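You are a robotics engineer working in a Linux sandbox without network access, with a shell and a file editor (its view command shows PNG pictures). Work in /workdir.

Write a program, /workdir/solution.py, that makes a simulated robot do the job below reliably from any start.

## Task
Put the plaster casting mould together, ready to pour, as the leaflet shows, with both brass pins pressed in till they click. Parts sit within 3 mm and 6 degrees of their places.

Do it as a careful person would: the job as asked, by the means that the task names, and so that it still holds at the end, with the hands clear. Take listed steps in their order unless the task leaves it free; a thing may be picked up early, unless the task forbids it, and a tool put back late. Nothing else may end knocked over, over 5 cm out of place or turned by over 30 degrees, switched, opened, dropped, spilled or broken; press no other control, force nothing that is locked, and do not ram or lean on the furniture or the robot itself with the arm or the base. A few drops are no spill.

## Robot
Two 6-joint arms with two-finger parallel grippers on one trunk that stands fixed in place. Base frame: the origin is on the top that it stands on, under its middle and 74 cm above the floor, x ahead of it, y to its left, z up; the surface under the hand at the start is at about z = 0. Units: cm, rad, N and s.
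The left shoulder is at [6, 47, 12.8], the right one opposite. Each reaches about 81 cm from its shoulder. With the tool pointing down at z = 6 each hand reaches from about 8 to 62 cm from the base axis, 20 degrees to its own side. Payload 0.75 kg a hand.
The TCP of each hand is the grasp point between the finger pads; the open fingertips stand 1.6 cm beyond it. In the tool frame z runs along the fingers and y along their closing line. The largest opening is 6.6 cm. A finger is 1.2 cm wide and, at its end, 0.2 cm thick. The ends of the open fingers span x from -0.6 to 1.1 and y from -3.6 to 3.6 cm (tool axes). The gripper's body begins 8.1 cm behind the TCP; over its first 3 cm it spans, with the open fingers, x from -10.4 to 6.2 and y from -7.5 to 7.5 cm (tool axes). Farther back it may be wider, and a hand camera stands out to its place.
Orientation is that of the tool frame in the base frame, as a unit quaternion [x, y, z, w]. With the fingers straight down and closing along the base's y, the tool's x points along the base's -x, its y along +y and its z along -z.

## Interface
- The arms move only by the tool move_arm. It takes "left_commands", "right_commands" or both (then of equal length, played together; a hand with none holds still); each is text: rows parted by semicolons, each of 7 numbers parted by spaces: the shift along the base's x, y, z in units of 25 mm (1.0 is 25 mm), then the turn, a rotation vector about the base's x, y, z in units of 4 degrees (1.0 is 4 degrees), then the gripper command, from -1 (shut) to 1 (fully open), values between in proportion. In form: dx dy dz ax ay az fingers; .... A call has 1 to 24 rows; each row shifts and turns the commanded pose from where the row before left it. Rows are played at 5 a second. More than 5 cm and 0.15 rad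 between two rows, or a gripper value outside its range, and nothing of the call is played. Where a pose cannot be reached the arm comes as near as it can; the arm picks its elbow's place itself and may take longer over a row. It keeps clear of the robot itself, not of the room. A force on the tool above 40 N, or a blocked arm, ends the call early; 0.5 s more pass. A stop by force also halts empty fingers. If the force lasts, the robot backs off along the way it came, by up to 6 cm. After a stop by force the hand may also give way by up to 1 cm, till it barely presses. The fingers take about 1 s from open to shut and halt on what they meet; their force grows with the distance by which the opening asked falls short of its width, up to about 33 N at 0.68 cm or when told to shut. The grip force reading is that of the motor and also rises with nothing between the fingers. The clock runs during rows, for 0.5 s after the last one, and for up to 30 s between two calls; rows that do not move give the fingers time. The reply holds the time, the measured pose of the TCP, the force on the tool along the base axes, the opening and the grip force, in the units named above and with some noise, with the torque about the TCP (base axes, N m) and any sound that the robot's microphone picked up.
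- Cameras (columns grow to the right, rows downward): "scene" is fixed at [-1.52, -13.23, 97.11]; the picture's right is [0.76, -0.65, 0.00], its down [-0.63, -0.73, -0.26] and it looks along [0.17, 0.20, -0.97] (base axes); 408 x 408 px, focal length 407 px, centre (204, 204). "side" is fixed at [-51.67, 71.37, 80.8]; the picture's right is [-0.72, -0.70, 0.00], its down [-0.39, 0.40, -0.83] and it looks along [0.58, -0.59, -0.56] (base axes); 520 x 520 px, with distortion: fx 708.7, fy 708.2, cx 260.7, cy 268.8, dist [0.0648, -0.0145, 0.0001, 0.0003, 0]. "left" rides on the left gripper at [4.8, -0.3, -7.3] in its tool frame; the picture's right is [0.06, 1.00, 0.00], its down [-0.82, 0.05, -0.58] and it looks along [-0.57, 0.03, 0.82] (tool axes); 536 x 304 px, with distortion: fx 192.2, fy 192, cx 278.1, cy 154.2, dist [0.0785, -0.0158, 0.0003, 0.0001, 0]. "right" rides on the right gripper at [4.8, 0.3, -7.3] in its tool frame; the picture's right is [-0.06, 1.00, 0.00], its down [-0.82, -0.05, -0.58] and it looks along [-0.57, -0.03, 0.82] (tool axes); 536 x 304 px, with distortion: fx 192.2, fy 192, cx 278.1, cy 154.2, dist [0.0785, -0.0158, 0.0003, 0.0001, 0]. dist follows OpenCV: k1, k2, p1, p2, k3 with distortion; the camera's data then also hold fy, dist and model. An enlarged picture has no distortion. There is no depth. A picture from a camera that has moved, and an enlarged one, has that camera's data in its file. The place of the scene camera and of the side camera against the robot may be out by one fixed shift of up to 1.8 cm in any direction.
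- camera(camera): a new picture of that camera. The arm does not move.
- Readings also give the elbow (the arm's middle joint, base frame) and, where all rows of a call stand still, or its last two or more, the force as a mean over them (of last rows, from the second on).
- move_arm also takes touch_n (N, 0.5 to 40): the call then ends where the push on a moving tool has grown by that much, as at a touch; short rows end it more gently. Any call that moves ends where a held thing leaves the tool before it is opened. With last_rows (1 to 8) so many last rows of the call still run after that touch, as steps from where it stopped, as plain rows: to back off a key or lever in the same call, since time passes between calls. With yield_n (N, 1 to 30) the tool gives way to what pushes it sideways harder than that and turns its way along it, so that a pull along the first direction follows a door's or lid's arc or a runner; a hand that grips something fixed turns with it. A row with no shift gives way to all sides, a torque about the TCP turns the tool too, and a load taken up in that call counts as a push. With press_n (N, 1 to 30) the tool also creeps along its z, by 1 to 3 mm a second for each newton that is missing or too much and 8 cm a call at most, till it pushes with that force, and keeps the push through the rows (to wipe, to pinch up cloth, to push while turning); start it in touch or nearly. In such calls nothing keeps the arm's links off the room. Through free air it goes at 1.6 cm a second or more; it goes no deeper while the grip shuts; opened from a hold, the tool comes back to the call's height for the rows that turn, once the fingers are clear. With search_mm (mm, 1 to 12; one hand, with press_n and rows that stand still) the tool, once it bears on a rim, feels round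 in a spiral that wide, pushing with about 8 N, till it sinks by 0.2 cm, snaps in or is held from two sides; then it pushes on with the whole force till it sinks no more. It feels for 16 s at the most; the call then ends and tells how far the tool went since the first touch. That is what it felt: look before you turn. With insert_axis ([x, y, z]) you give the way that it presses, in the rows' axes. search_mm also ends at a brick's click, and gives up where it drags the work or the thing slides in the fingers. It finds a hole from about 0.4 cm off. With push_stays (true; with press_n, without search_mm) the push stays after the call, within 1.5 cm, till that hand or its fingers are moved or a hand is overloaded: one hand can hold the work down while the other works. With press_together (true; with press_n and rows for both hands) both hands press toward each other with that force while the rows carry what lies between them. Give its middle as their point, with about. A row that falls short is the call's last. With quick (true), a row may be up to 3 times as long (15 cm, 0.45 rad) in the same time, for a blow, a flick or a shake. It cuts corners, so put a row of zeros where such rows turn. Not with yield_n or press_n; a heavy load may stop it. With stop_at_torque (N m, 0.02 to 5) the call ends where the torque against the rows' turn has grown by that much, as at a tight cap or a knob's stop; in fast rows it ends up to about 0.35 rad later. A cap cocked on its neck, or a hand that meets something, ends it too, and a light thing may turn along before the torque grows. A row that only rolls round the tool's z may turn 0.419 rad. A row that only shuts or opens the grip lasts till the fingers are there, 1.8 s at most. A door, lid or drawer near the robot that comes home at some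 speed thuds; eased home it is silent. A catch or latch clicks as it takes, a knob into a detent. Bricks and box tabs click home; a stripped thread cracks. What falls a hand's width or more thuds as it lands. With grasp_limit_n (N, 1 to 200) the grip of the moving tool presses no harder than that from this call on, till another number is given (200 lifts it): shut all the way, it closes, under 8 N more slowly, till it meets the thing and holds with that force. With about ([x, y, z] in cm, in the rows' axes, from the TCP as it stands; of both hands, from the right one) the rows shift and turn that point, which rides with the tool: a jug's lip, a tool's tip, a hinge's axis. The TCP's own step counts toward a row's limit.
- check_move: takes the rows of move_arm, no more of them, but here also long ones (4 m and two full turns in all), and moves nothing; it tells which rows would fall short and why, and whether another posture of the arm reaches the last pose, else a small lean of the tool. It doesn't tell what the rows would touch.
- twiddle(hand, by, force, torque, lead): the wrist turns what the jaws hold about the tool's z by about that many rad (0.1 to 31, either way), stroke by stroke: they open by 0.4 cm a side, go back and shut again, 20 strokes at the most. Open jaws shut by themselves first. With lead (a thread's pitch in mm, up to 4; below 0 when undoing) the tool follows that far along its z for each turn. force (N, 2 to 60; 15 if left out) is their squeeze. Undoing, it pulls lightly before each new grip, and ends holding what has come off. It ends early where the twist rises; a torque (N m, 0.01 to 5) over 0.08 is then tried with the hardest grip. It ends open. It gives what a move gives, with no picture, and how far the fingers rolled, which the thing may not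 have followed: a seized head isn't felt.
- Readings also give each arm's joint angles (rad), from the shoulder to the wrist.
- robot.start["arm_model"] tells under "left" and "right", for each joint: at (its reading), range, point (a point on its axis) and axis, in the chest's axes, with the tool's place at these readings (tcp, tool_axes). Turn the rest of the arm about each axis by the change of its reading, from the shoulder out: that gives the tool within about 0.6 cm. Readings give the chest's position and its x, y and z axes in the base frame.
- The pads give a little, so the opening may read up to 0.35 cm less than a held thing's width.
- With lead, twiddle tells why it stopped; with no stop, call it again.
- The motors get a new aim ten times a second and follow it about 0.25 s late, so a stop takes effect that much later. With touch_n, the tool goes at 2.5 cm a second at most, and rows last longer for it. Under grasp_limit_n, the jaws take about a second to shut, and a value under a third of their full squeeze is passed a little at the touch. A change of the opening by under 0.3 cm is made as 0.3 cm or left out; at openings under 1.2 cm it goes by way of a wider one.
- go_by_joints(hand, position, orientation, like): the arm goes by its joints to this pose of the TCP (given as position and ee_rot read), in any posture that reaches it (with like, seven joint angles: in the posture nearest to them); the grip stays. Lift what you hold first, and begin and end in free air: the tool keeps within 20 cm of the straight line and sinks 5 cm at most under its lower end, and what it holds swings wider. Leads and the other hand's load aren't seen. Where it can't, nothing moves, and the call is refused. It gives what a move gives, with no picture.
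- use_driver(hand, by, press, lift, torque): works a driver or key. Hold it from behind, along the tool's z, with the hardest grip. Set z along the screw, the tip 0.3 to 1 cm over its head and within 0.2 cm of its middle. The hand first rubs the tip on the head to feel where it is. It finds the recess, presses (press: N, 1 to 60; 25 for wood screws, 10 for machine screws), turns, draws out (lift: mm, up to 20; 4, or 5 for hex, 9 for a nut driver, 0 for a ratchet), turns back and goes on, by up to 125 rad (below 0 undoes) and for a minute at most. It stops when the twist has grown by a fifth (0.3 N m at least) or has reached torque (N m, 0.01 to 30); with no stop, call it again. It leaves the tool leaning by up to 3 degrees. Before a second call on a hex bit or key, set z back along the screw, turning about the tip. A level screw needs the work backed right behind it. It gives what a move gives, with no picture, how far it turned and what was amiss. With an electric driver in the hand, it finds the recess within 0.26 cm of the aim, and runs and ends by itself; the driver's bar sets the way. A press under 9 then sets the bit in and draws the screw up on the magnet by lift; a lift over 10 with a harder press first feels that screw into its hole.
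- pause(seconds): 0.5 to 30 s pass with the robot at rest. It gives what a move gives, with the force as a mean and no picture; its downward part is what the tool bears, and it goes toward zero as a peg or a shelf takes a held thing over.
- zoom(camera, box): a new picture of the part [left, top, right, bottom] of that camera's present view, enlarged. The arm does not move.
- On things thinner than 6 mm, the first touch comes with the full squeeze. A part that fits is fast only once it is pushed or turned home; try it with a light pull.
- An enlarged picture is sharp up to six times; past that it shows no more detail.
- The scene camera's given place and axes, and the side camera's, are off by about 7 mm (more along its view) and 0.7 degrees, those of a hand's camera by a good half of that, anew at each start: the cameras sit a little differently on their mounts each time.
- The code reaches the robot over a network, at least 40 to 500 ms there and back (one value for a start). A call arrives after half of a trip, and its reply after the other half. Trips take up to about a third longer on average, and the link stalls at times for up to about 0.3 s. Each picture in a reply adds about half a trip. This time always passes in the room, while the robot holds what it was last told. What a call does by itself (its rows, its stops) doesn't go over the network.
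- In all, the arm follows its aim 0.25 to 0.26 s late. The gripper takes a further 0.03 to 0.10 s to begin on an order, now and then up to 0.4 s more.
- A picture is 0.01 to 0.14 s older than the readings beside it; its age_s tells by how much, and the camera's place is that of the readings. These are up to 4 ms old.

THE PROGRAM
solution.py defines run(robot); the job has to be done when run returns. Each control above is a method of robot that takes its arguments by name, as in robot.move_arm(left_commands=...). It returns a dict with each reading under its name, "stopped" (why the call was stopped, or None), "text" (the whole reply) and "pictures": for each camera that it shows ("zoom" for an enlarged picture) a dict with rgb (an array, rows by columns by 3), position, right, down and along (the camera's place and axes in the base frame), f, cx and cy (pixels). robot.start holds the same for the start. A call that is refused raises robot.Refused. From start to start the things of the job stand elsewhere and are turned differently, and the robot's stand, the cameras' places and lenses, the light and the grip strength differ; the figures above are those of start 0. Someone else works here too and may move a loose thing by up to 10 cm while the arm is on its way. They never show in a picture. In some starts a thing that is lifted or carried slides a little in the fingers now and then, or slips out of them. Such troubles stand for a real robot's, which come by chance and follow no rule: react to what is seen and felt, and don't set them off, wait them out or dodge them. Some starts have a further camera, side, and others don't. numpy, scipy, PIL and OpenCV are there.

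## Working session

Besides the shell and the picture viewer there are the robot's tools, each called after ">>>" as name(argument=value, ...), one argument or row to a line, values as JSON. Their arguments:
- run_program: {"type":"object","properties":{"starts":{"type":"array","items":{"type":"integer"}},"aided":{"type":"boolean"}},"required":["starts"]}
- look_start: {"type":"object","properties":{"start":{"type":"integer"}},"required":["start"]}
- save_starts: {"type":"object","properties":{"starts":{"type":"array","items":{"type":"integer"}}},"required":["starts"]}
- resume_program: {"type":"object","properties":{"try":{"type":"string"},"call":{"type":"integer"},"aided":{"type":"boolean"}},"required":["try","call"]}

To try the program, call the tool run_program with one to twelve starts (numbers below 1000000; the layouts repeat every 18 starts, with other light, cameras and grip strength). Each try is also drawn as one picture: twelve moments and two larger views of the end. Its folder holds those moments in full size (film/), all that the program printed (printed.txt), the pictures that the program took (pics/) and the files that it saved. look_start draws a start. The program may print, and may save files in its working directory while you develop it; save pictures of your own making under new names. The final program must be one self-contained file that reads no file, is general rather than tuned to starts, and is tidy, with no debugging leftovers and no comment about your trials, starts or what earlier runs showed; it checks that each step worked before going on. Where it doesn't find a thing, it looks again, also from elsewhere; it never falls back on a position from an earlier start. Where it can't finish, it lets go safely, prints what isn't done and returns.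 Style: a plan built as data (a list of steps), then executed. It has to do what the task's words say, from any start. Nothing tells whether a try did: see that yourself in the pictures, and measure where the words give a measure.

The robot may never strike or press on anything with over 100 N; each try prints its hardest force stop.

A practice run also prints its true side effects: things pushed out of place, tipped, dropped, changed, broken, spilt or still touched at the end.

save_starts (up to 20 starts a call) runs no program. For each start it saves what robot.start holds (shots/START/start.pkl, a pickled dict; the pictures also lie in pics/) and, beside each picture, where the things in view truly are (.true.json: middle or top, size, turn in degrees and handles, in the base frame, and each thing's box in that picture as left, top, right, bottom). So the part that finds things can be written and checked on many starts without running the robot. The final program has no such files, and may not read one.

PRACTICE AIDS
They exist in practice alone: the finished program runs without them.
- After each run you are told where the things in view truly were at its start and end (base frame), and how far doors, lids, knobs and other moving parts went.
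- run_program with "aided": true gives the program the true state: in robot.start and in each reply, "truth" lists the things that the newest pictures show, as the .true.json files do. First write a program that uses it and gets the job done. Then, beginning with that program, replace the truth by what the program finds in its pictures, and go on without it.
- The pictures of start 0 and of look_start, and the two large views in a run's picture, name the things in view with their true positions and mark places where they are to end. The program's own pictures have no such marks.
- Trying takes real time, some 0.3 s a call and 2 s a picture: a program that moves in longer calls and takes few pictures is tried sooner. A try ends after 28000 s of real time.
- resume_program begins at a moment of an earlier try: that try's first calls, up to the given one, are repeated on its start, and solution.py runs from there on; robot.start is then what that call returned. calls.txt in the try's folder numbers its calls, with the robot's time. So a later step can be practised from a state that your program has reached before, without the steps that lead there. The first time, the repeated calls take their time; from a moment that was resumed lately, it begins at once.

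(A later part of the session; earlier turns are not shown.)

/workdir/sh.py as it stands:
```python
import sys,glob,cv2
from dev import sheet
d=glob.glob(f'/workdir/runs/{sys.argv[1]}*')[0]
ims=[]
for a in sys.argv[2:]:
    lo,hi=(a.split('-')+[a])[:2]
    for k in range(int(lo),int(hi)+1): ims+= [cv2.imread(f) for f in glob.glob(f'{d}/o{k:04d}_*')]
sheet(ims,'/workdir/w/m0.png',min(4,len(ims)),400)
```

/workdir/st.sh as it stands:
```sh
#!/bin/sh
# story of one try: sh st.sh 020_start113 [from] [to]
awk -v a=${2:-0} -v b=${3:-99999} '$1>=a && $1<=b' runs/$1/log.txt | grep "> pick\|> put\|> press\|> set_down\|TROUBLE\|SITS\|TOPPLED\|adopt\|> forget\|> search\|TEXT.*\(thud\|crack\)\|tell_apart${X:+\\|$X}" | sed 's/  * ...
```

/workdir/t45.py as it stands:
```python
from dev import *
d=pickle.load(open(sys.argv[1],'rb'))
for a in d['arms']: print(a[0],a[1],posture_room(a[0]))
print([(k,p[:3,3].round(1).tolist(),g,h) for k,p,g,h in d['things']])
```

View /workdir/w/m0.png

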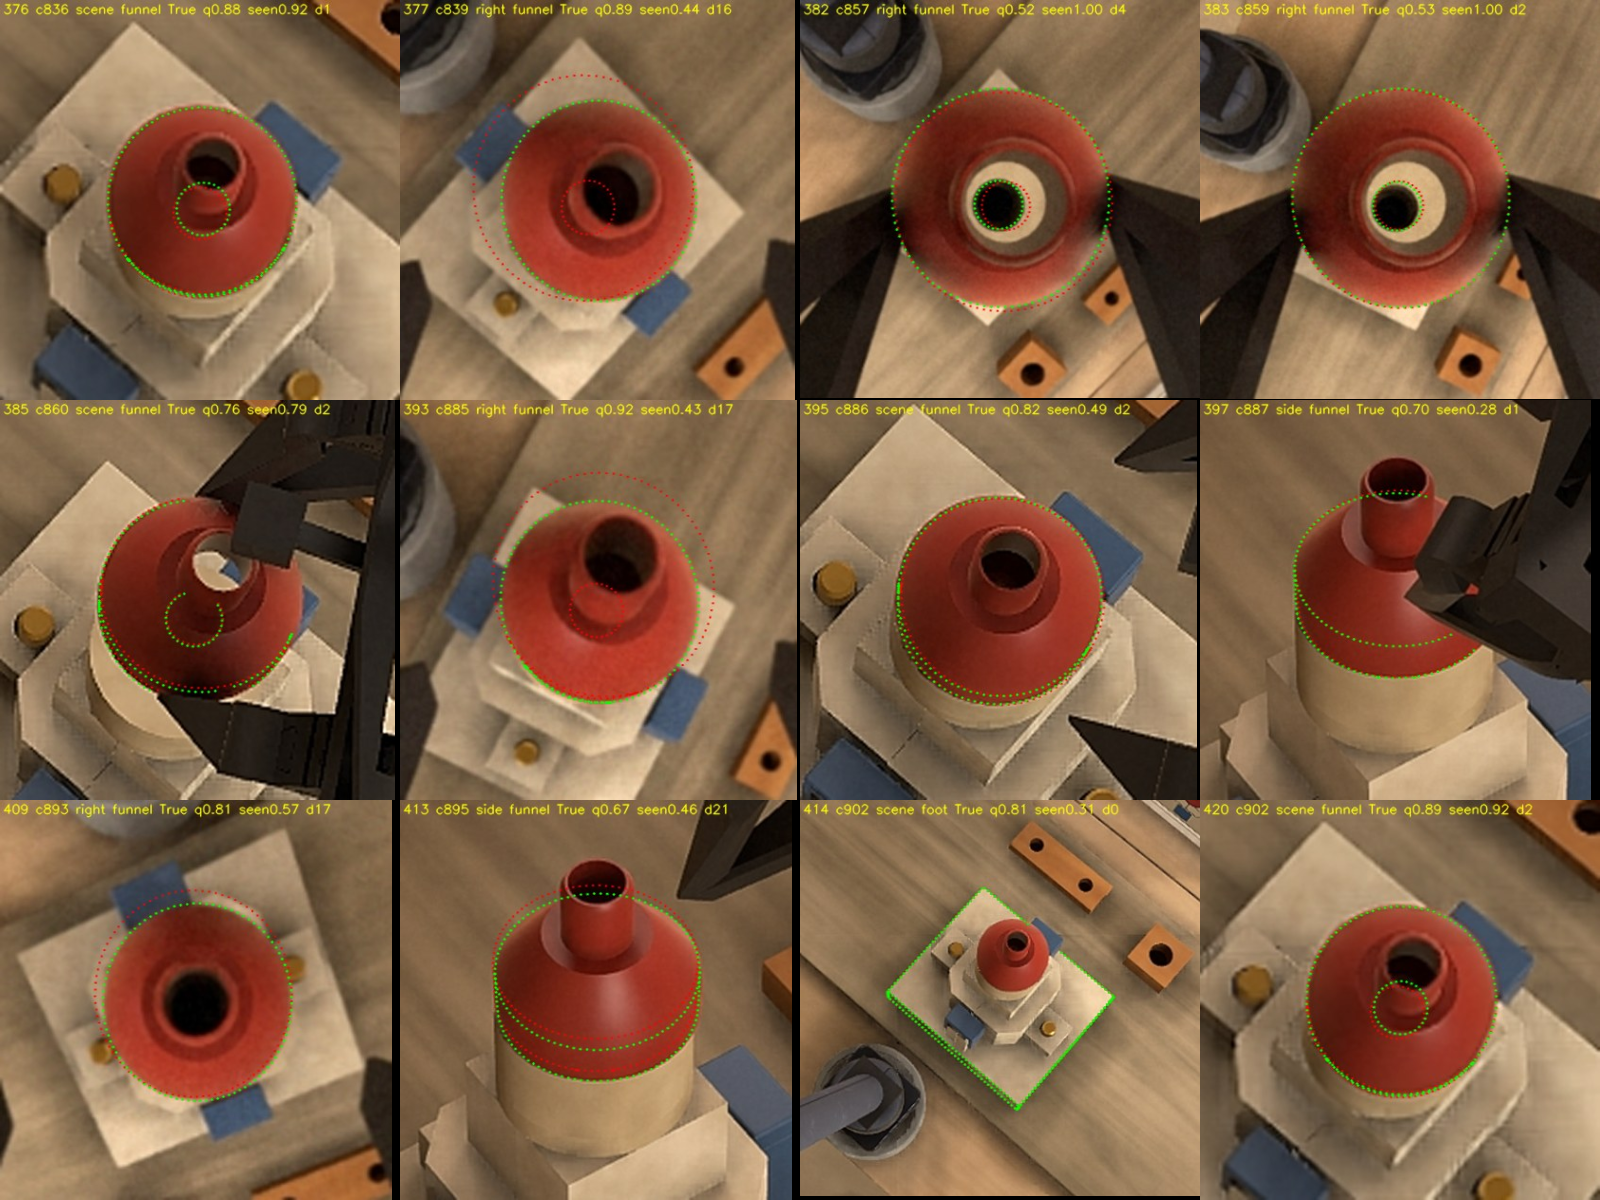

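```bash
cd /workdir && python3 sh.py 022_start146 240 241 242 249 250 251 252 259 260 283 284 286; cat src/30_vision.py | sed -n 1,394p
```

```text
# ------------------------------------------------------------------ pictures

MOST_EVIDENCE = 12          # the errors along one outline go together, so it counts as no more readings than this
OPPONENT = np.array([[1 / 3, 1 / 3, 1 / 3], [1.0, -1.0, 0.0], [0.5, 0.5, -1.0]], np.float32)


class View:
    """A pinhole picture with its camera's pose (x right, y down, z along the view).

    Edges at the points listed as `explained` belong to things that are known, and are passed over.
    """

    def __init__(self, rgb, pose, f, centre, white=None, explained=()):
        self.rgb, self.pose, self.f, self.centre, self.white = rgb, pose, f, np.array(centre, float), white
        self.size, self.explained = np.array(rgb.shape[1::-1]), explained
        self._maps = {}

    @classmethod
    def of(cls, picture):
        rot = Rotation.from_matrix(np.c_[picture["right"], picture["down"], picture["along"]]).as_matrix()
        rgb, f, centre = picture["rgb"], picture["f"], (picture["cx"] - 0.5, picture["cy"] - 0.5)
        view = cls(rgb, frame(rot, picture["position"]), f, centre)
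        if "dist" not in picture:
            return view
        lens = np.array([[f, 0, centre[0]], [0, picture["fy"], centre[1]], [0, 0, 1]])
        ideal = np.array([[f, 0, centre[0]], [0, f, centre[1]], [0, 0, 1]])
        dist = np.array(picture["dist"], float)
        maps = cv2.initUndistortRectifyMap(lens, dist, None, ideal, tuple(view.size), cv2.CV_32FC1)
        view.rgb = cv2.remap(rgb, *maps, cv2.INTER_LINEAR, borderMode=cv2.BORDER_REPLICATE)
        corners = cv2.undistortPoints(np.array([[(0.0, 0.0)], [view.size]]), lens, dist, P=ideal)
        return view.cut(*corners[:, 0])

    @property
    def eye(self):
        return self.pose[:3, 3]

    def project(self, points):
        local = moved(inverse(self.pose), points)
        return self.centre + self.f * local[..., :2] / np.maximum(local[..., 2:], 0.1)

    def contains(self, pixels, margin=2):
        return np.all((pixels >= margin) & (pixels <= self.size - 1 - margin), -1)

    def on_level(self, pixels, z):
        """Where the rays through pixels meet the level plane at height z."""
        offsets = (np.asarray(pixels, float) - self.centre) / self.f
        rays = offsets @ self.pose[:3, :2].T + self.pose[:3, 2]
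        return self.eye + rays * (z - self.eye[2]) / np.minimum(rays[..., 2:], -1e-3)

    def pixels_per_cm(self, point):
        return self.f / max((point - self.eye) @ self.pose[:3, 2], 1.0)

    def cut(self, low, high, scale=1.0):
        """A part of the picture, resampled."""
        least = np.minimum(8 + int(1 / scale), self.size)
        low = np.clip(np.floor(low), 0, self.size - least).astype(int)
        high = np.clip(np.ceil(high), low + least, self.size).astype(int)
        rgb = cv2.resize(self.rgb[low[1]:high[1], low[0]:high[0]], None, fx=scale, fy=scale,
                         interpolation=cv2.INTER_AREA if scale < 1 else cv2.INTER_CUBIC)
        return View(rgb, self.pose, self.f * scale, (self.centre - low + 0.5) * scale - 0.5, self.white, self.explained)

    def patch(self, point, reach, detail):
        """The picture round a point, `detail` pixels to the centimetre, and its share that lies in this picture."""
        scale, half = detail / self.pixels_per_cm(point), int(reach * detail)
        source = self.cut(self.project(point) - half / scale, self.project(point) + half / scale, scale)
        corner = np.round(source.project(point)) - half
        slid = np.c_[np.eye(2), -corner]
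        rgb = cv2.warpAffine(source.rgb, slid, (2 * half, 2 * half), borderMode=cv2.BORDER_REPLICATE)
        inside = cv2.warpAffine(np.ones(source.rgb.shape[:2], np.float32), slid, (2 * half, 2 * half))
        return View(rgb, self.pose, source.f, source.centre - corner, self.white, self.explained), inside

    def paste(self, other):
        """Lay another picture from the same camera into this one."""
        scale = self.f / other.f
        cv2.warpAffine(other.rgb, np.c_[scale * np.eye(2), self.centre - scale * other.centre], tuple(self.size),
                       self.rgb, cv2.INTER_LINEAR, cv2.BORDER_TRANSPARENT)

    def likeness(self, tint):
        """For each pixel, how well its colour lies in a range of tints."""
        if tint not in self._maps:
            logs = np.log((cv2.GaussianBlur(self.rgb.astype(np.float32), (0, 0), 0.8) + 3) / (self.white + 3))
            excess = 0
            for value, (low, high) in zip((logs @ (1, -1, 0), logs @ (-1, 2, -1)), tint):
                excess += ((value - np.clip(value, low, high)) / min(0.25 * (high - low), 0.08)) ** 2
            self._maps[tint] = np.exp(-excess).astype(np.float32)
        return self._maps[tint]

    def slopes(self, blur):
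        """Colour gradients along the columns and the rows, in contrast of a step edge."""
        if blur not in self._maps:
            image = cv2.transform(self.rgb.astype(np.float32), OPPONENT)
            light = cv2.blur(image[..., 0], (41, 41))[..., None] + 25
            image = cv2.GaussianBlur(image, (0, 0), blur)
            gain = 2.5 * np.hypot(blur, 1.0) / 8 / light
            if len(self.explained):
                pixels = self.project(self.explained)
                for point, pixel in zip(*(values[self.contains(pixels)] for values in (self.explained, pixels))):
                    cv2.circle(gain, np.rint(pixel).astype(int), round(max(0.3 * self.pixels_per_cm(point), 2)), 0, -1)
            self._maps[blur] = [cv2.Sobel(image, cv2.CV_32F, *d) * gain for d in ((1, 0), (0, 1))]
        return self._maps[blur]


def sample(image, pixels):
    pixels = pixels.astype(np.float32)
    return cv2.remap(image, pixels[..., 0], pixels[..., 1], cv2.INTER_LINEAR)


@dataclass
class Edges:
    """Edge samples of posed shapes as one view should show them."""
    points: np.ndarray
    pixels: np.ndarray
    normals: np.ndarray
    weights: np.ndarray


def in_sight(view, points, screens):
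    """Which points the picture shows, past screens that are each a (shape, pose, margin)."""
    keep = view.contains(view.project(points)) & ((points - view.eye) @ view.pose[:3, 2] > 1)
    for shape, pose, margin in screens:
        if not keep.any():
            break
        to_screen = inverse(pose)
        eye, local = moved(to_screen, view.eye), moved(to_screen, points[keep])
        if np.linalg.norm(np.cross(unit(local - eye), shape.centre - eye), axis=1).min() < shape.radius + margin:
            keep[keep] = ~shape.hides(eye, local, grow=margin)
    return keep


def expected_edges(view, items, screens=()):
    """The visible edge samples of items, each a (shape, pose), with screens in the way."""
    points, tangents, lengths = [], [], []
    for k, (shape, pose) in enumerate(items):
        index = shape.visible(moved(inverse(pose), view.eye))
        world = moved(pose, shape.points[index])
        keep = in_sight(view, world, [(*item, 0.0) for j, item in enumerate(items) if j != k] + list(screens))
        points.append(world[keep])
        tangents.append(shape.tangents[index[keep]] @ pose[:3, :3].T)
        lengths.append(shape.lengths[index[keep]])
    points, tangents = np.vstack(points), np.vstack(tangents)
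    pixels = view.project(points)
    run = (view.project(points + 0.01 * tangents) - pixels) * 100
    weights = np.minimum(np.linalg.norm(run, axis=1) * np.concatenate(lengths), 10.0)
    return Edges(points, pixels, unit(run)[:, ::-1] * (1, -1), weights)


def edge_strength(view, edges, reach, blur):
    """Contrast across each expected edge, at offsets of up to `reach` pixels along its normal."""
    offsets = np.linspace(-reach, reach, 2 * int(np.clip(np.ceil(reach / (0.6 * blur)), 2, 14)) + 1)
    spots = edges.pixels[:, None] + offsets[:, None] * edges.normals[:, None]
    gx, gy = (sample(g, spots) for g in view.slopes(blur))
    nx, ny = edges.normals.T[:, :, None, None]
    across, along = np.linalg.norm(gx * nx + gy * ny, axis=2), np.linalg.norm(gy * nx - gx * ny, axis=2)
    return offsets, across, along


def edge_peaks(view, edges, reach, blur):
    """Offsets and trust of the picture's edges near each expected edge."""
    offsets, across, along = edge_strength(view, edges, reach, blur)
    before, mid, after = across[:, :-2], across[:, 1:-1], across[:, 2:]
    contrast = np.maximum(mid - 1.5 * along[:, 1:-1], 0)
    trust = ((mid > before) & (mid >= after)) * contrast ** 2 / (contrast ** 2 + 0.08 ** 2)
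    between = 0.5 * (before - after) / np.minimum(before - 2 * mid + after, -1e-6)
    return offsets[1:-1] + np.clip(between, -0.5, 0.5) * (offsets[1] - offsets[0]), trust


def agreement(view, items, screens=(), within=1.5):
    """The share of the expected outline that the picture shows, and that outline's length."""
    edges = expected_edges(view, items, screens)
    if len(edges.points) < 5:
        return 0.0, 0.0
    found, trust = edge_peaks(view, edges, 2 * within + 1, 1.0)
    hits = np.max(trust * np.exp(-0.5 * (found / within) ** 2), axis=1)
    return np.average(hits, weights=edges.weights), edges.weights.sum()


def tint_spots(view, shape, pose, screens=()):
    """Pixels on a posed shape, and pixels close round it."""
    eye = moved(inverse(pose), view.eye)
    round_it = shape.outer[~shape.hides(eye, eye + 3 * (shape.outer - eye), grow=0.25)]
    spots = (moved(pose, local) for local in (shape.inner, round_it))
    return [view.project(points[in_sight(view, points, screens)]) for points in spots]


def quality(view, kind, pose, screens=()):
    """How well the picture shows a thing at a pose, by edges and colour, and the share of it that is in sight."""
    within = np.clip(0.1 * view.pixels_per_cm(moved(pose, kind.shape.centre)), 1.0, 2.0)
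    edge_score, length = agreement(view, [(kind.shape, pose)], screens, within)
    seen = in_sight(view, moved(pose, kind.shape.inner), screens).mean()
    if length < 15 or not seen:
        return 0.0, 0.0
    on, beside = tint_spots(view, kind.tinted, pose, screens)
    if view.white is None or not kind.tint_weight or not len(on) or not len(beside):
        return edge_score, seen
    fill, spill = (sample(view.likeness(kind.tint), spots[None]).mean() for spots in (on, beside))
    return (edge_score + kind.tint_weight * (fill - SPILL * spill)) / (1 + kind.tint_weight), seen


def twisted(twist, about):
    """The rigid motion of a shift and a turn about a point."""
    return shift(twist[:3]) @ turn(twist[3:], about)


def pixel_slopes(view, edges, about):
    """How far each edge sample moves along its normal for each part of a twist about a point."""
    local = moved(inverse(view.pose), edges.points)
    lean = np.sum(edges.normals * local[:, :2], 1) / local[:, 2]
    pull = np.c_[edges.normals, -lean] @ view.pose[:3, :3].T * (view.f / local[:, 2:])
    return np.c_[pull, np.cross(edges.points - about, pull)]


@dataclass
class Fit:
    """The twist that lays a shape closest on a picture's edges, and the one to believe, with its covariance."""
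    closest: np.ndarray
    twist: np.ndarray
    covariance: np.ndarray


def fit(view, items, doubt, about, screens=(), start=np.zeros(6), reach=10):
    """Twist items about a point till their edges lie on those of a picture.

    `doubt` is the covariance of the twist beforehand, and edges are sought within `reach` pixels of `start`.
    """
    basis = np.linalg.cholesky(doubt)
    state, normal, pull = np.linalg.solve(basis, start), np.zeros((6, 6)), np.zeros(6)
    for reach in [r for r in (12, 8, 5) if r <= reach] + [3.5, 2.5]:
        blur = 1.0 if reach < 6 else 1.5 if reach < 10 else 2.2
        motion = twisted(basis @ state, about)
        edges = expected_edges(view, [(shape, motion @ pose) for shape, pose in items], screens)
        if len(edges.points) < 4:
            break
        slope, before = pixel_slopes(view, edges, moved(motion, about)) @ basis, state
        found, trust = edge_peaks(view, edges, reach + blur, blur)
        for width in reach * np.array([0.7, 0.55, 0.42, 0.33, 0.26, 0.26]):
            near = trust * np.exp(-0.5 * ((found - (slope @ (state - before))[:, None]) / width) ** 2)
            total = near.sum(1)
            target = np.sum(near * found, 1) / (total + 1e-9) + slope @ before
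            weighted = slope.T * (edges.weights / 12 * total / (total + 0.3) / max(0.5 * width, 0.5) ** 2)
            normal, pull = weighted @ slope, weighted @ target
            state = np.linalg.solve(normal + np.eye(6), pull)
        normal, pull = (term / (1 + edges.weights.sum() / 12 / MOST_EVIDENCE) for term in (normal, pull))
    covariance = np.linalg.inv(normal + np.eye(6))
    return Fit(basis @ state, basis @ covariance @ pull, basis @ covariance @ basis.T)


def fitted_pose(view, kind, pose, doubt, screens=(), reach=8):
    about = moved(pose, kind.shape.centre)
    return twisted(fit(view, [(kind.shape, pose)], doubt, about, screens, reach=reach).closest, about) @ pose


def spread(shifts, turns):
    """The covariance of a twist whose parts are independent."""
    return np.diag(np.r_[np.broadcast_to(shifts, 3), np.broadcast_to(turns, 3)] ** 2)


# ------------------------------------------------------------------ searching a picture

HEADINGS = 12
SPILL = 0.7


def heading_maps(view):
    """For each edge direction, how clearly the picture shows such an edge at each pixel."""
    gx, gy = view.slopes(1.0)
    xx, xy, yy = (np.einsum("ijk,ijk->ij", a, b) for a, b in ((gx, gx), (gx, gy), (gy, gy)))
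    strength = np.hypot(xx - yy, 2 * xy) + 1e-9
    cos, sin, strength = (xx - yy) / strength, 2 * xy / strength, strength / (strength + 0.1 ** 2)
    angles = np.arange(HEADINGS, dtype=np.float32)[:, None, None] * np.float32(2 * np.pi / HEADINGS)
    return strength * (np.maximum(cos * np.cos(angles) + sin * np.sin(angles), 0) ** 2 - 0.25) / np.float32(0.75)


def slide(maps, layers, pixels, reach):
    """The mean of the maps' layers over some pixels, for each shift of up to `reach` pixels."""
    windows = np.lib.stride_tricks.sliding_window_view(maps, (2 * reach + 1,) * 2, axis=(1, 2))
    col, row = np.clip(np.round(pixels).astype(int) - reach, 0, np.array(windows.shape[2:0:-1]) - 1).T
    return windows[layers, row, col].mean(0)


def slide_edges(maps, edges, reach, most=90):
    """How well edges match for each shift. Edges of all directions count nearly alike, however long they are."""
    headings = np.round(np.arctan2(*edges.normals.T[::-1]) * HEADINGS / np.pi).astype(int) % HEADINGS
    lengths = np.convolve(np.tile(np.bincount(headings, edges.weights, HEADINGS), 3), np.ones(3), "same")
    running = np.cumsum(edges.weights / (lengths[HEADINGS + headings] + 0.1 * edges.weights.sum()))
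    pick = np.searchsorted(running, (np.arange(most) + 0.5) / most * running[-1])
    return slide(maps, headings[pick], edges.pixels[pick], reach)


def register(view, items, doubt, about, screens, detail):
    """Fit items to a picture from as many first guesses as their doubt calls for, and give the best fit."""
    def posed(twist):
        return [(shape, twisted(twist, about) @ pose) for shape, pose in items]

    def wander_in(picture, covariance):
        slope = pixel_slopes(picture, expected_edges(picture, items, screens), about)
        return 3 * np.sqrt(np.mean(np.sum(slope @ covariance * slope, 1)))

    across, scale = np.c_[view.pose[:3, :2].T, np.zeros((2, 3))], view.pixels_per_cm(about)
    sideways = across @ doubt @ across.T
    gain, wander = doubt @ across.T @ np.linalg.inv(sideways), 3 * np.sqrt(np.linalg.eigvalsh(sideways)[-1])
    pixels = view.project(np.vstack([moved(pose, shape.corners) for shape, pose in items]))
    part = view.cut(pixels.min(0) - wander * scale - 30, pixels.max(0) + wander * scale + 30, min(1, 20 / scale))
    slides = wander * scale > 10 and wander * detail > 3
    rest = doubt - gain @ across @ doubt if slides else doubt
    starts = [np.zeros(6)]
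    if wander_in(part, rest) > 6:
        starts += list(np.random.default_rng(0).multivariate_normal(starts[0], 1.5 * rest, 10, check_valid="ignore"))
    if slides:
        extent = np.linalg.norm(expected_edges(view, items, screens).points - about, axis=1).max()
        patch, inside = view.patch(about, wander + 1.4 * extent, detail)
        maps, reach = heading_maps(patch) * inside, int(wander * detail)
        shifts = grid(*[np.arange(-reach, reach + 1) / detail] * 2)[:, ::-1]
        odds = 0.01 * np.sum(shifts @ np.linalg.inv(sideways) * shifts, 1)
    best = (-np.inf, None)
    for start in starts:
        if slides and len((edges := expected_edges(patch, posed(start), screens)).points):
            start = start + gain @ shifts[np.argmax(slide_edges(maps, edges, reach).ravel() - odds)]
        found = fit(part, items, doubt, about, screens, start, 8 if slides else min(wander_in(part, doubt) + 3, 12))
        score = agreement(part, posed(found.closest), screens)[0] if len(starts) > 1 else 1.0
        best = max(best, (score - 0.004 * found.twist @ np.linalg.solve(doubt, found.twist), found), key=lambda e: e[0])
        if best[0] > 0.82:
            break
    return best[1]


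def resting_poses(kind, rests, step):
    """The poses in which a thing lies on the plane z = 0 with its middle over the origin."""
    for down, headings in rests:
        lying = turn(swing(np.array(down, float), -Z)) @ shift(-kind.shape.centre)
        lying[2, 3] -= moved(lying, kind.shape.corners)[:, 2].min()
        for heading in np.linspace(0, headings, max(1, round(headings / step)), endpoint=False):
            yield turn(Z * heading) @ lying


def seek(view, kind, tried, reach, places=1, poses=1):
    """Slide a thing in each of some poses over a picture, by up to `reach`. Gives the best, each as (score, pose)."""
    shape, radius = kind.shape, int(reach * kind.detail)
    patch, inside = view.patch(moved(tried[0], shape.centre), reach + 1.5 * shape.radius + 1, kind.detail)
    weight = 0.0 if view.white is None else kind.tint_weight
    tint = (patch.likeness(kind.tint) * inside)[None] if weight else inside[None]
    if tint.sum() < 0.3 * (kind.tinted.radius * kind.detail) ** 2 * (kind in PARTS) + 1:
        return []
    maps, scores = heading_maps(patch) * inside, []
    for pose in tried:
        score = slide_edges(maps, expected_edges(patch, [(shape, pose)]), radius)
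        if weight:
            fill, spill = (slide(tint, 0, spots[::1 + len(spots) // 35], radius)
                           for spots in tint_spots(patch, kind.tinted, pose))
            score = (score + weight * (fill - SPILL * spill)) / (1 + weight)
        scores.append(score.ravel())
    scores, found = np.array(scores), []
    shifts = grid(*[np.arange(-radius, radius + 1)] * 2)[:, ::-1]
    for _ in range(places):
        near = np.linalg.norm(shifts - shifts[scores.max(0).argmax()], axis=1) < 0.8 * shape.radius * kind.detail
        local = np.where(near, scores, -1)
        for k in np.argsort(-local.max(1))[:poses]:
            middle = moved(tried[k], shape.centre)
            there = patch.on_level(patch.project(middle) + shifts[local[k].argmax()], middle[2])
            found.append((local[k].max(), shift(there - middle) @ tried[k]))
        scores[:, near] = -1
    return found


def ways_to_lie(kind, rests, spot):
    return [shift(spot) @ pose for pose in resting_poses(kind, rests, 4 / (kind.shape.radius * kind.detail))]


def identify(view, kind, spot, rests, screens):
    """The pose of a thing that lies near a spot as the picture bears it out best, with its quality."""
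    reach, best = 1 + 0.2 * kind.shape.radius, (0.0, None)
    guesses = [pose for _, pose in seek(view, kind, ways_to_lie(kind, rests, spot), reach, poses=5)]
    if guesses and kind in PARTS:
        leans = [turn(Z * heading) @ turn(X * lean) @ turn(Z * (twist - heading)) for heading, lean, twist in
                 grid(np.arange(0, 360, 45), np.array([8, 15]) * (2 if kind is PIN else 1), (-6, 0, 6)) * DEG]
        tried = [shift(middle) @ lean @ shift(-middle) @ pose
                 for pose in guesses[:2] for middle in [moved(pose, kind.shape.centre)] for lean in leans]
        guesses += [pose for _, pose in seek(view, kind, tried, reach, poses=4)]
    for pose in guesses:
        pose = fitted_pose(view, kind, pose, spread(0.7, (kind.tilt, kind.tilt, 0.1)), screens)
        score, seen = quality(view, kind, pose, screens)
        score = score * min(seen / 0.35, 1) - 0.8 / kind.shape.radius ** 1.3 * np.linalg.norm(levelling(kind, pose))
        best = max(best, (score, pose), key=lambda entry: entry[0])
    return best


def levelling(kind, pose):
    """The turn that would lay a thing flat in the nearest of its ways to lie."""
    down = -pose[2, :3]
    downs = np.array([twin[:3, :3] @ unit(rest) for rest, _ in kind.rests for twin in kind.twins])
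    if kind.is_round:
        downs = downs[:, :1] * unit(down * (1, 1, 0)) + downs * Z
    return swing(pose[:3, :3] @ downs[np.argmax(downs @ down)], -Z)
```

View /workdir/w/m0.png

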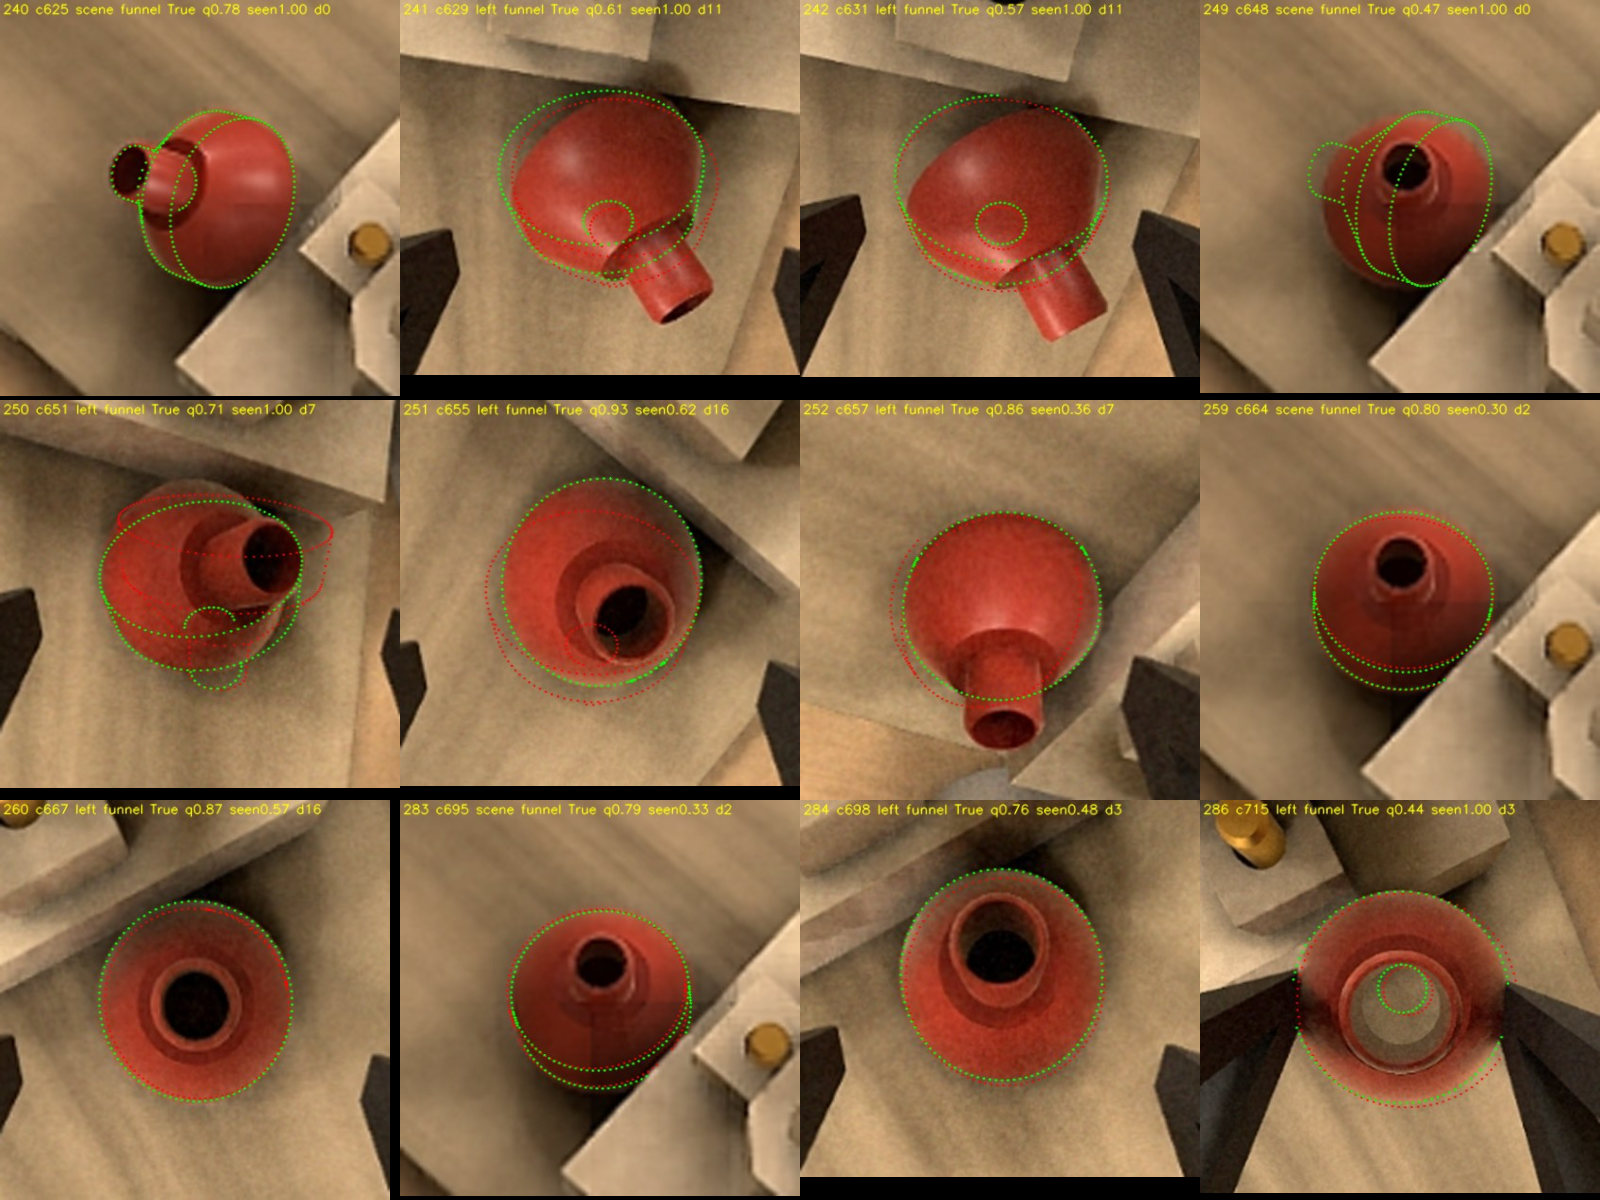

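```bash
cd /workdir && sh st.sh 022_start160 | tail -42; echo; sh st.sh 022_start159 | tail -45
```

```text
14 tell_apart scene collar@[27.8 -21.5 2.9] [0.02 0. 1. ] -> [0.02 0. 1. ] 
14 adopt collar@[27.8 -21.5 2.9] tilt 1
14 tell_apart scene clamp@[20.3 34.4 2.3] [0.03 0.02 1. ] -> [0.03 0.02 1. ] 
14 adopt clamp@[20.3 34.4 2.3] tilt 2
14 tell_apart scene clamp@[9.4 13.9 2.6] [-0. -0.01 1. ] -> [-0. -0.01 1. ] ambiguous
14 adopt clamp@[9.4 13.9 2.6] tilt 0
14 adopt pin@[19.3 -23.9 1.3] tilt 90
14 adopt pin@[18.4 -14.4 1.2] tilt 89
37 (pin@[21.5 -24.6 1.8] cost 3.1 right lean 61 w1.2 )
59 > put right G([15.53 2.95 2.47])
115 SITS first pin [0.2 0.6 5.1] 0.4deg TRUE [-0. -0. 5.] t1
115 > press pin@[15.5 3. 5. ]
134 SITS first pin [0. 0. 0.] 0.0deg TRUE [1. -0. 0.] t2
134 (pin@[20.8 -15.1 1.8] cost 3.5 right lean 61 w1.2 )
159 > put right G([14.41 -8.61 2.5 ])
193 SITS second pin [-0.2 0.7 10.3] 1.1deg TRUE [-0. 1. 11.] t178
193 > press pin@[15.5 -7.8 5.5]
212 SITS second pin [0. 0. 0.] 0.0deg TRUE [-0. 0. -0.] t179
212 (half@[12.7 -26.7 6.3] cost 5.8 right lean 20 w2.6 )
228 > put right G([15.6 -2.38 3.91])
265 SITS first half [0.2 -0.7 0.3] 0.4deg TRUE [-0. -1. 0.] t0
265 (half@[8.6 26.3 6.1] cost 8.6 left lean 40 w5.2 stop P([20.8 22.6 1.3]
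281 > set_down left 1 poses
297 (half@[22.4 19.6 6.4] cost 1.8 right lean 70 w5.2 )
328 TROUBLE the half has slid in the right hand
340 (half@[21.5 19.4 6.4] cost 2.0 right lean 70 w5.2 )
371 TROUBLE the half has slid in the right hand
384 (half@[20.7 18.9 6.4] cost 2.0 right lean 70 w5.2 )
411 > put right G([15.5 -2.38 3.93])
413 TEXT heard: thud
414 TROUBLE injected drop
415 > forget half@[12.1 -11.1 24.7]
427 > forget funnel@[15.4 -15. 3.6]
427 adopt funnel@[13. -16.2 2.6] tilt 64
427 adopt half@[3.3 -19.2 3. ] tilt 114
431 TROUBLE no way was found to bring the second half
446 TROUBLE no way was found to bring the second half
462 TROUBLE no way was found to bring the second half
477 TROUBLE no way was found to bring the second half
493 TROUBLE no way was found to bring the second half
509 TROUBLE no way was found to bring the second half
525 TROUBLE no way was found to bring the second half

702 > forget collar@[63.4 -0.7 21.5]
714 tell_apart scene collar@[71.1 -6.1 3.5] [0.85 0.51 -0.08] -> [0.85 0.51 -0.08] ambiguous
714 adopt collar@[71.1 -6.1 3.5] tilt 94
715 tell_apart right collar@[71. -6.1 2.7] [0.86 0.51 -0.04] -> [0.86 0.51 -0.04] ambiguous
716 tell_apart right collar@[71. -6.1 2.7] [0.86 0.51 -0.04] -> [0.86 0.51 -0.04] ambiguous
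717 tell_apart left collar@[71. -6.1 2.7] [0.86 0.51 -0.04] -> [0.86 0.51 -0.04] ambiguous
718 tell_apart left collar@[71. -6.1 2.7] [0.86 0.51 -0.04] -> [0.86 0.51 -0.04] ambiguous
721 > forget collar@[71.1 -6.1 2.7]
721 TROUBLE the collar is not where it was thought to be
732 tell_apart scene collar@[12.9 -39.6 3.5] [-0.32 0.94 -0.09] -> [-0.32 0.94 -0.09] ambiguous
732 adopt collar@[12.9 -39.6 3.5] tilt 95
736 > forget collar@[12.6 -39.5 2.7]
736 TROUBLE the collar is not where it was thought to be
753 tell_apart scene collar@[28.3 -2.4 4. ] [-0.09 1. 0.04] -> [-0.09 1. 0.04] ambiguous
753 adopt collar@[28.3 -2.4 4. ] tilt 88
756 tell_apart right collar@[27.7 -2.5 2.7] [-0.1 1. 0.01] -> [-0.1 1. 0.01] ambiguous
758 tell_apart right collar@[27.4 0.2 3.1] [0.36 0.89 0.29] -> [0.36 0.89 0.29] ambiguous
764 tell_apart left collar@[27.4 0.2 3.1] [0.36 0.89 0.29] -> [0.36 0.89 0.29] ambiguous
767 tell_apart left collar@[27.4 0.2 3.1] [0.36 0.89 0.29] -> [0.36 0.89 0.29] ambiguous
770 > forget collar@[27.4 0.2 3.1]
770 TROUBLE the collar is not where it was thought to be
787 tell_apart scene collar@[28.2 -2.4 4. ] [-0.09 1. 0.04] -> [-0.09 1. 0.04] ambiguous
787 adopt collar@[28.2 -2.4 4. ] tilt 88
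790 tell_apart right collar@[27.7 -2.5 2.7] [-0.1 1. 0.01] -> [-0.1 1. 0.01] ambiguous
792 tell_apart right collar@[27.7 -2.5 2.7] [-0.1 1. 0.01] -> [-0.1 1. 0.01] ambiguous
797 tell_apart left collar@[27.2 -1.6 2.1] [-0.08 0.92 0.38] -> [-0.08 0.92 0.38] ambiguous
799 tell_apart left collar@[27. -1.7 1.5] [-0.14 0.92 0.37] -> [-0.14 0.92 0.37] ambiguous
804 TROUBLE no way was found to bring the collar
820 TROUBLE no way was found to bring the collar
836 TROUBLE no way was found to bring the collar
852 TROUBLE no way was found to bring the collar
868 > forget collar@[27.2 -3.4 1.4]
868 TROUBLE the collar is not where it was thought to be
885 tell_apart scene collar@[31.1 -18.8 3.5] [0.2 -0.98 0.03] -> [0.2 -0.98 0.03] ambiguous
885 adopt collar@[31.1 -18.8 3.5] tilt 88
890 > forget collar@[30.8 -18.9 2.7]
890 TROUBLE the collar is not where it was thought to be
906 tell_apart scene collar@[18.1 -35.1 3.5] [0.33 -0.94 0.09] -> [0.33 -0.94 0.09] ambiguous
906 adopt collar@[18.1 -35.1 3.5] tilt 85
910 > forget collar@[18.6 -34.9 2.7]
910 TROUBLE the collar is not where it was thought to be
926 tell_apart scene collar@[18. -35.2 3.5] [0.33 -0.94 0.1 ] -> [0.33 -0.94 0.1 ] ambiguous
926 adopt collar@[18. -35.2 3.5] tilt 84
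930 > forget collar@[18.4 -35. 2.7]
930 TROUBLE the collar is not where it was thought to be
```

```bash
cd /workdir && awk '$1>=712 && $1<=732' runs/022_start159/log.txt | grep "collar" | cut -c1-150; awk '$1>=415 && $1<=432' runs/022_start160/log.txt | grep "half\|funnel" | cut -c1-150;  awk '$1>=297 && $1<=330' runs/022_start160/log.txt | grep "half\|jaws\|push" | cut -c1-150
```

```text
 714 1369.7     identify collar [47.4 38.   0.8] 0.21
 714 1369.7     identify collar [71.7 -5.5  0.8] 0.25
 714 1369.7     identify collar [36.8 36.9  0.8] 0.18
 714 1369.7     identify collar [36.9 43.4  0.8] 0.15
 714 1369.7     identify collar [52.4 28.1  0.8] 0.15
 714 1369.7     identify collar [ 40.  -49.9   0.8] 0.21
 714 1369.7     identify collar [71.4 -7.9  0.8] 0.23
 714 1369.7     identify collar [47.2 38.2  0.8] 0.21
 714 1369.7     identify collar [36.  42.1  0.8] 0.15
 714 1369.7     identify collar [72.  -5.4  0.8] 0.26
 714 1369.7     identify collar [ 61.8 -40.6   0.8] 0.10
 714 1369.7     identify collar [27.4  4.2  0.8] 0.27
 714 1369.7     identify collar [ 40.5 -49.2   0.8] 0.19
 714 1369.7     identify collar [ 12.5 -41.    0.8] 0.24
 714 1369.7     identify collar [71.1 -5.8  0.8] 0.79
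 714 1369.7     o306 scene collar True q0.80 seen1.00 d0 mm [-0.   0.   0.1] deg [-0.1  0.1 -0. ] sd [0.7 0.5 8.5]
 714 1369.7     tell_apart scene collar@[71.1 -6.1  3.5] [ 0.85  0.51 -0.08] -> [ 0.85  0.51 -0.08] ambiguous
 714 1369.7     adopt collar@[71.1 -6.1  3.5] tilt 94
 714 1369.7 > advance collar
 714 1369.7   > make_sure collar@[71.  -6.1  2.7]
 715 1369.7     tell_apart right collar@[71.  -6.1  2.7] [ 0.86  0.51 -0.04] -> [ 0.86  0.51 -0.04] ambiguous
 716 1369.7     tell_apart right collar@[71.  -6.1  2.7] [ 0.86  0.51 -0.04] -> [ 0.86  0.51 -0.04] ambiguous
 717 1369.7     tell_apart left collar@[71.  -6.1  2.7] [ 0.86  0.51 -0.04] -> [ 0.86  0.51 -0.04] ambiguous
 718 1369.7     tell_apart left collar@[71.  -6.1  2.7] [ 0.86  0.51 -0.04] -> [ 0.86  0.51 -0.04] ambiguous
 718 1369.7   > look_again collar@[71.  -6.1  2.7]
 720 1369.7     o307 scene collar True q0.85 seen1.00 d0 mm [0.7 0.4 0.1] deg [-0.1 -0.   0.1] sd [0.2 0.3 1.4]
 721 1369.7     o308 side collar True q0.83 seen1.00 d8 mm [ 0.6  0.2 -0. ] deg [ 0.6 -0.8  0.3] sd [0.2 0.6 0.8]
 721 1369.7     > forget collar@[71.1 -6.1  2.7]
 721 1369.7     TROUBLE the collar is not where it was thought to be
 731 1369.7     identify collar [47.4 38.1  0.8] 0.21
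 731 1369.7     identify collar [36.8 36.9  0.8] 0.19
 731 1369.7     identify collar [36.9 43.4  0.8] 0.15
 731 1369.7     identify collar [ 39.8 -49.8   0.8] 0.21
 731 1369.7     identify collar [52.4 28.1  0.8] 0.17
 731 1369.7     identify collar [71.4 -7.9  0.8] 0.23
 731 1369.7     identify collar [47.2 38.2  0.8] 0.19
 731 1369.7     identify collar [35.8 42.2  0.8] 0.14
 731 1369.7     identify collar [ 61.8 -40.6   0.8] 0.12
 731 1369.7     identify collar [27.4  4.2  0.8] 0.30
 731 1369.7     identify collar [ 12.5 -41.    0.8] 0.24
 731 1369.7     identify collar [ 40.5 -48.8   0.8] 0.18
 731 1369.7     identify collar [28.  -3.   0.8] 0.59
 732 1369.7     identify collar [28.  -3.   0.8] 0.65
 732 1369.7     identify collar [ 13.5 -39.4   0.8] 0.78
 732 1369.7     o314 scene collar None q0.00 seen0.00 d10 mm [-10.1  30.2  -2.9] deg [-0.  0.  0.] sd [ 9.5  3.3 10. ]
 732 1369.7     tell_apart scene collar@[ 12.9 -39.6   3.5] [-0.32  0.94 -0.09] -> [-0.32  0.94 -0.09] ambiguous
 732 1369.7     adopt collar@[ 12.9 -39.6   3.5] tilt 95
 732 1369.7 > advance collar
 732 1369.7   > make_sure collar@[ 12.9 -39.6   2.7]
 415  667.4     > forget half@[ 12.1 -11.1  24.7]
 427  675.0     o176 scene funnel False q0.02 seen1.00 d0 mm [ 0. -0.  0.] deg [-0. -0.  0.] sd [0.3 0.3 0.6]
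 427  675.0     o177 scene half True q0.55 seen1.00 d0 mm [ 0. -0.  0.] deg [0. 0. 0.] sd [0.3 0.2 0.6]
 427  675.0     > forget funnel@[ 15.4 -15.    3.6]
 427  675.0     identify funnel [ 13.  -16.3   0.8] 0.86
 427  675.0     o182 scene funnel True q0.86 seen1.00 d0 mm [ 0.  -0.  -0.3] deg [ 0. -0.  0.] sd [1.  1.2 7.4]
 427  675.0     adopt funnel@[ 13.  -16.2   2.6] tilt 64
 427  675.0     identify half [39.5 34.7  0.8] 0.15
 427  675.0     identify half [25.2 -7.4  0.8] 0.18
 427  675.0     identify half [ 35.1 -17.9   0.8] 0.26
 427  675.0     identify half [25.7 40.   0.8] 0.16
 427  675.0     identify half [39.3 44.8  0.8] 0.21
 427  675.0     identify half [25.7 47.2  0.8] 0.19
 427  675.0     identify half [42.7 -5.9  0.8] 0.22
 427  675.0     identify half [  2.8 -17.7   0.8] 0.22
 427  675.0     identify half [27.9 47.8  0.8] 0.21
 427  675.0     identify half [31.5 39.7  0.8] 0.19
 427  675.0     identify half [  8.2 -21.8   0.8] 0.17
 427  675.0     identify half [ 36.5 -14.5   0.8] 0.29
 427  675.0     identify half [24.6 40.8  0.8] 0.16
 427  675.0     identify half [ 26.8 -12.4   0.8] 0.18
 427  675.0     identify half [  3.7 -19.2   0.8] 0.71
 427  675.0     o183 scene half True q0.73 seen1.00 d0 mm [ 0.1 -0.2 -1.1] deg [-0. -0. -0.] sd [0.5 1.2 5.9]
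 427  675.0     adopt half@[  3.3 -19.2   3. ] tilt 114
 427  675.0 > advance second half
 427  675.0   > make_sure half@[  3.3 -19.2   3.1]
 427  675.0   > look_again half@[  3.3 -19.2   3.1]
 431  714.5     o184 right half True q0.72 seen1.00 d0 mm [-0.5  0.2 -0.9] deg [ 0.1 -0.2  0. ] sd [0.3 0.2 0.6]
 431  714.5   TROUBLE no way was found to bring the second half
 297  490.9 > advance second half
 297  490.9   > make_sure half@[22.4 19.6  6.4]
 297  490.9   > pick T(half@[22.4 19.6  6.4] cost 1.8 right lean 70 w5.2 )
 299  497.7       jaws 6.40 -> 6.6
 301  506.9       jaws 6.40 -> 6.6
 302  506.9     o146 right half True q0.58 seen0.79 d1 mm [ 1. -0. -1.] deg [-0.1 -0.5 -0.1] sd [0.3 0.5 0.2]
 305  511.4     o148 right half True q0.53 seen0.60 d1 mm [-0.1 -0.  -0.3] deg [-0.  -0.1 -0. ] sd [0.2 0.4 0.2]
 316  524.7     push 1.25 lim 7 -> 2.18  -2,1,-2.2|-4,-8,1 -3,3,-2.3|-4,-9,1 -4,5,-3.3|-4,-9,1 -5,7,-4.4|-4,-10,1 -5,9,-4.8|-4,-10,1 -5,9,-4.8|-4,-10,
 316  524.7     push 0.00 lim 4 -> 0.00  
 317  526.5     jaws 0.00 -> 5.19
 319  528.9     o149 right half True q0.71 seen0.55 d20 mm [-6.6 -2.3 -0.2] deg [-0.1 -0.1  4.1] sd [0.2 0.3 0.1]
 325  538.1       push 4.30 lim 4 -> 2.85  -0,-0,-14.3|-3,-6,-1 -1,-1,-25.2|0,1,-0 -1,0,-28.3|0,-1,3 -1,1,-28.4|-0,-2,5 -1,1,-28.5|2,-0,9 -1,1,-28.4|1
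 326  539.7         jaws 6.40 -> 6.39
 328  543.6     TROUBLE the half has slid in the right hand
```

```bash
cd /workdir && awk '$1>=297 && $1<=400' runs/022_start160/log.txt | grep -v "None q" | grep "right half\|push\|settle\|travel\|TROUBLE" | cut -c1-330 | head -50; python3 sh.py 022_start160 146 148 149; python3 t45.py runs/022_start160/world0328.pkl | head -2
```

```text
 297  490.9     > travel right P([24.1 16.5 11.4] z[-0.46  0.82 -0.34] x[ 0.17 -0.3  -0.94]) 6.40
 302  506.9     o146 right half True q0.58 seen0.79 d1 mm [ 1. -0. -1.] deg [-0.1 -0.5 -0.1] sd [0.3 0.5 0.2]
 304  511.4     settle 2 calls miss mm [ 0.8 -0.2 -1.1] 0.1deg
 305  511.4     o148 right half True q0.53 seen0.60 d1 mm [-0.1 -0.  -0.3] deg [-0.  -0.1 -0. ] sd [0.2 0.4 0.2]
 309  516.4     settle 4 calls miss mm [ 0.9 -0.1  0.1] 0.2deg
 316  524.7     push 1.25 lim 7 -> 2.18  -2,1,-2.2|-4,-8,1 -3,3,-2.3|-4,-9,1 -4,5,-3.3|-4,-9,1 -5,7,-4.4|-4,-10,1 -5,9,-4.8|-4,-10,1 -5,9,-4.8|-4,-10,2 -18,13,-7.5|-3,-9,1
 316  524.7     push 0.00 lim 4 -> 0.00  
 319  528.9     o149 right half True q0.71 seen0.55 d20 mm [-6.6 -2.3 -0.2] deg [-0.1 -0.1  4.1] sd [0.2 0.3 0.1]
 325  538.1       push 4.30 lim 4 -> 2.85  -0,-0,-14.3|-3,-6,-1 -1,-1,-25.2|0,1,-0 -1,0,-28.3|0,-1,3 -1,1,-28.4|-0,-2,5 -1,1,-28.5|2,-0,9 -1,1,-28.4|1,3,-2
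 328  543.6     TROUBLE the half has slid in the right hand
 340  553.3     > travel right P([23.5 16.5 11.4] z[-0.53  0.78 -0.34] x[ 0.19 -0.28 -0.94]) 6.40
 343  564.3     o158 right half True q0.59 seen0.85 d1 mm [ 0.6  0.5 -0.2] deg [ 0.  -0.4 -0.2] sd [0.3 0.5 0.2]
 344  567.3     settle 1 calls miss mm [-0.1 -0.9 -0.6] 0.7deg
 345  567.3     o160 right half True q0.52 seen0.60 d1 mm [-0.4 -0.1  0. ] deg [-0.  -0.1  0.1] sd [0.3 0.3 0.2]
 349  572.2     settle 4 calls miss mm [ 0.1  0.2 -0.6] 0.6deg
 356  580.6     push 1.18 lim 7 -> 1.77  -0,2,-1.3|-4,-9,2 -1,3,-1.9|-5,-10,1 -2,5,-2.0|-4,-10,1 -2,6,-3.0|-4,-10,2 -3,6,-3.3|-3,-7,2 -3,7,-3.4|-4,-10,2 -16,10,-5.1|-4,-9,1
 356  580.6     push 0.00 lim 4 -> 0.00  
 359  584.8     o161 right half True q0.67 seen0.55 d18 mm [-6.4 -3.2 -0.4] deg [0.  0.1 3.3] sd [0.2 0.3 0.1]
 368  597.6       push 4.30 lim 4 -> 3.14  0,-1,-8.2|0,0,-0 0,-1,-14.7|1,1,0 -0,-1,-22.1|-0,-1,-0 0,-1,-30.0|1,1,-0 -0,-1,-30.7|1,1,3 -0,-1,-30.7|-2,-6,4 -1,-1,-31.4|-0,-1,7 -1,-1,-31.4|-0,-3,7 -2,-1,-31.4|-2,-4,-2
 371  603.1     TROUBLE the half has slid in the right hand
 384  614.8     > travel right P([22.8 16.1 11.4] z[-0.57  0.75 -0.34] x[ 0.21 -0.27 -0.94]) 6.40
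 387  625.8     o170 right half True q0.59 seen0.89 d0 mm [-0.2  0.4  0.2] deg [ 0.1 -0.4 -0.1] sd [0.4 0.5 0.2]
 392  633.8     settle 5 calls miss mm [-0.6 -0.2  0.3] 0.6deg
 393  633.8     o173 right half True q0.57 seen0.55 d1 mm [-0.1 -0.1 -0.3] deg [ 0.  -0.1  0.1] sd [0.3 0.3 0.2]
 398  639.9     settle 5 calls miss mm [-0.2 -0.3 -0.4] 0.3deg
[ 1.06  0.85  1.06  1.35  1.01 -1.77] [-0.   -0.01 -0.    0.02 -0.03  0.  ] 0.2573757262810794
[-0.45  0.    1.2   0.    1.94 -0.45] [-0.02 -0.01  0.01  0.03 -0.    0.06] 0.17669509446488485
```

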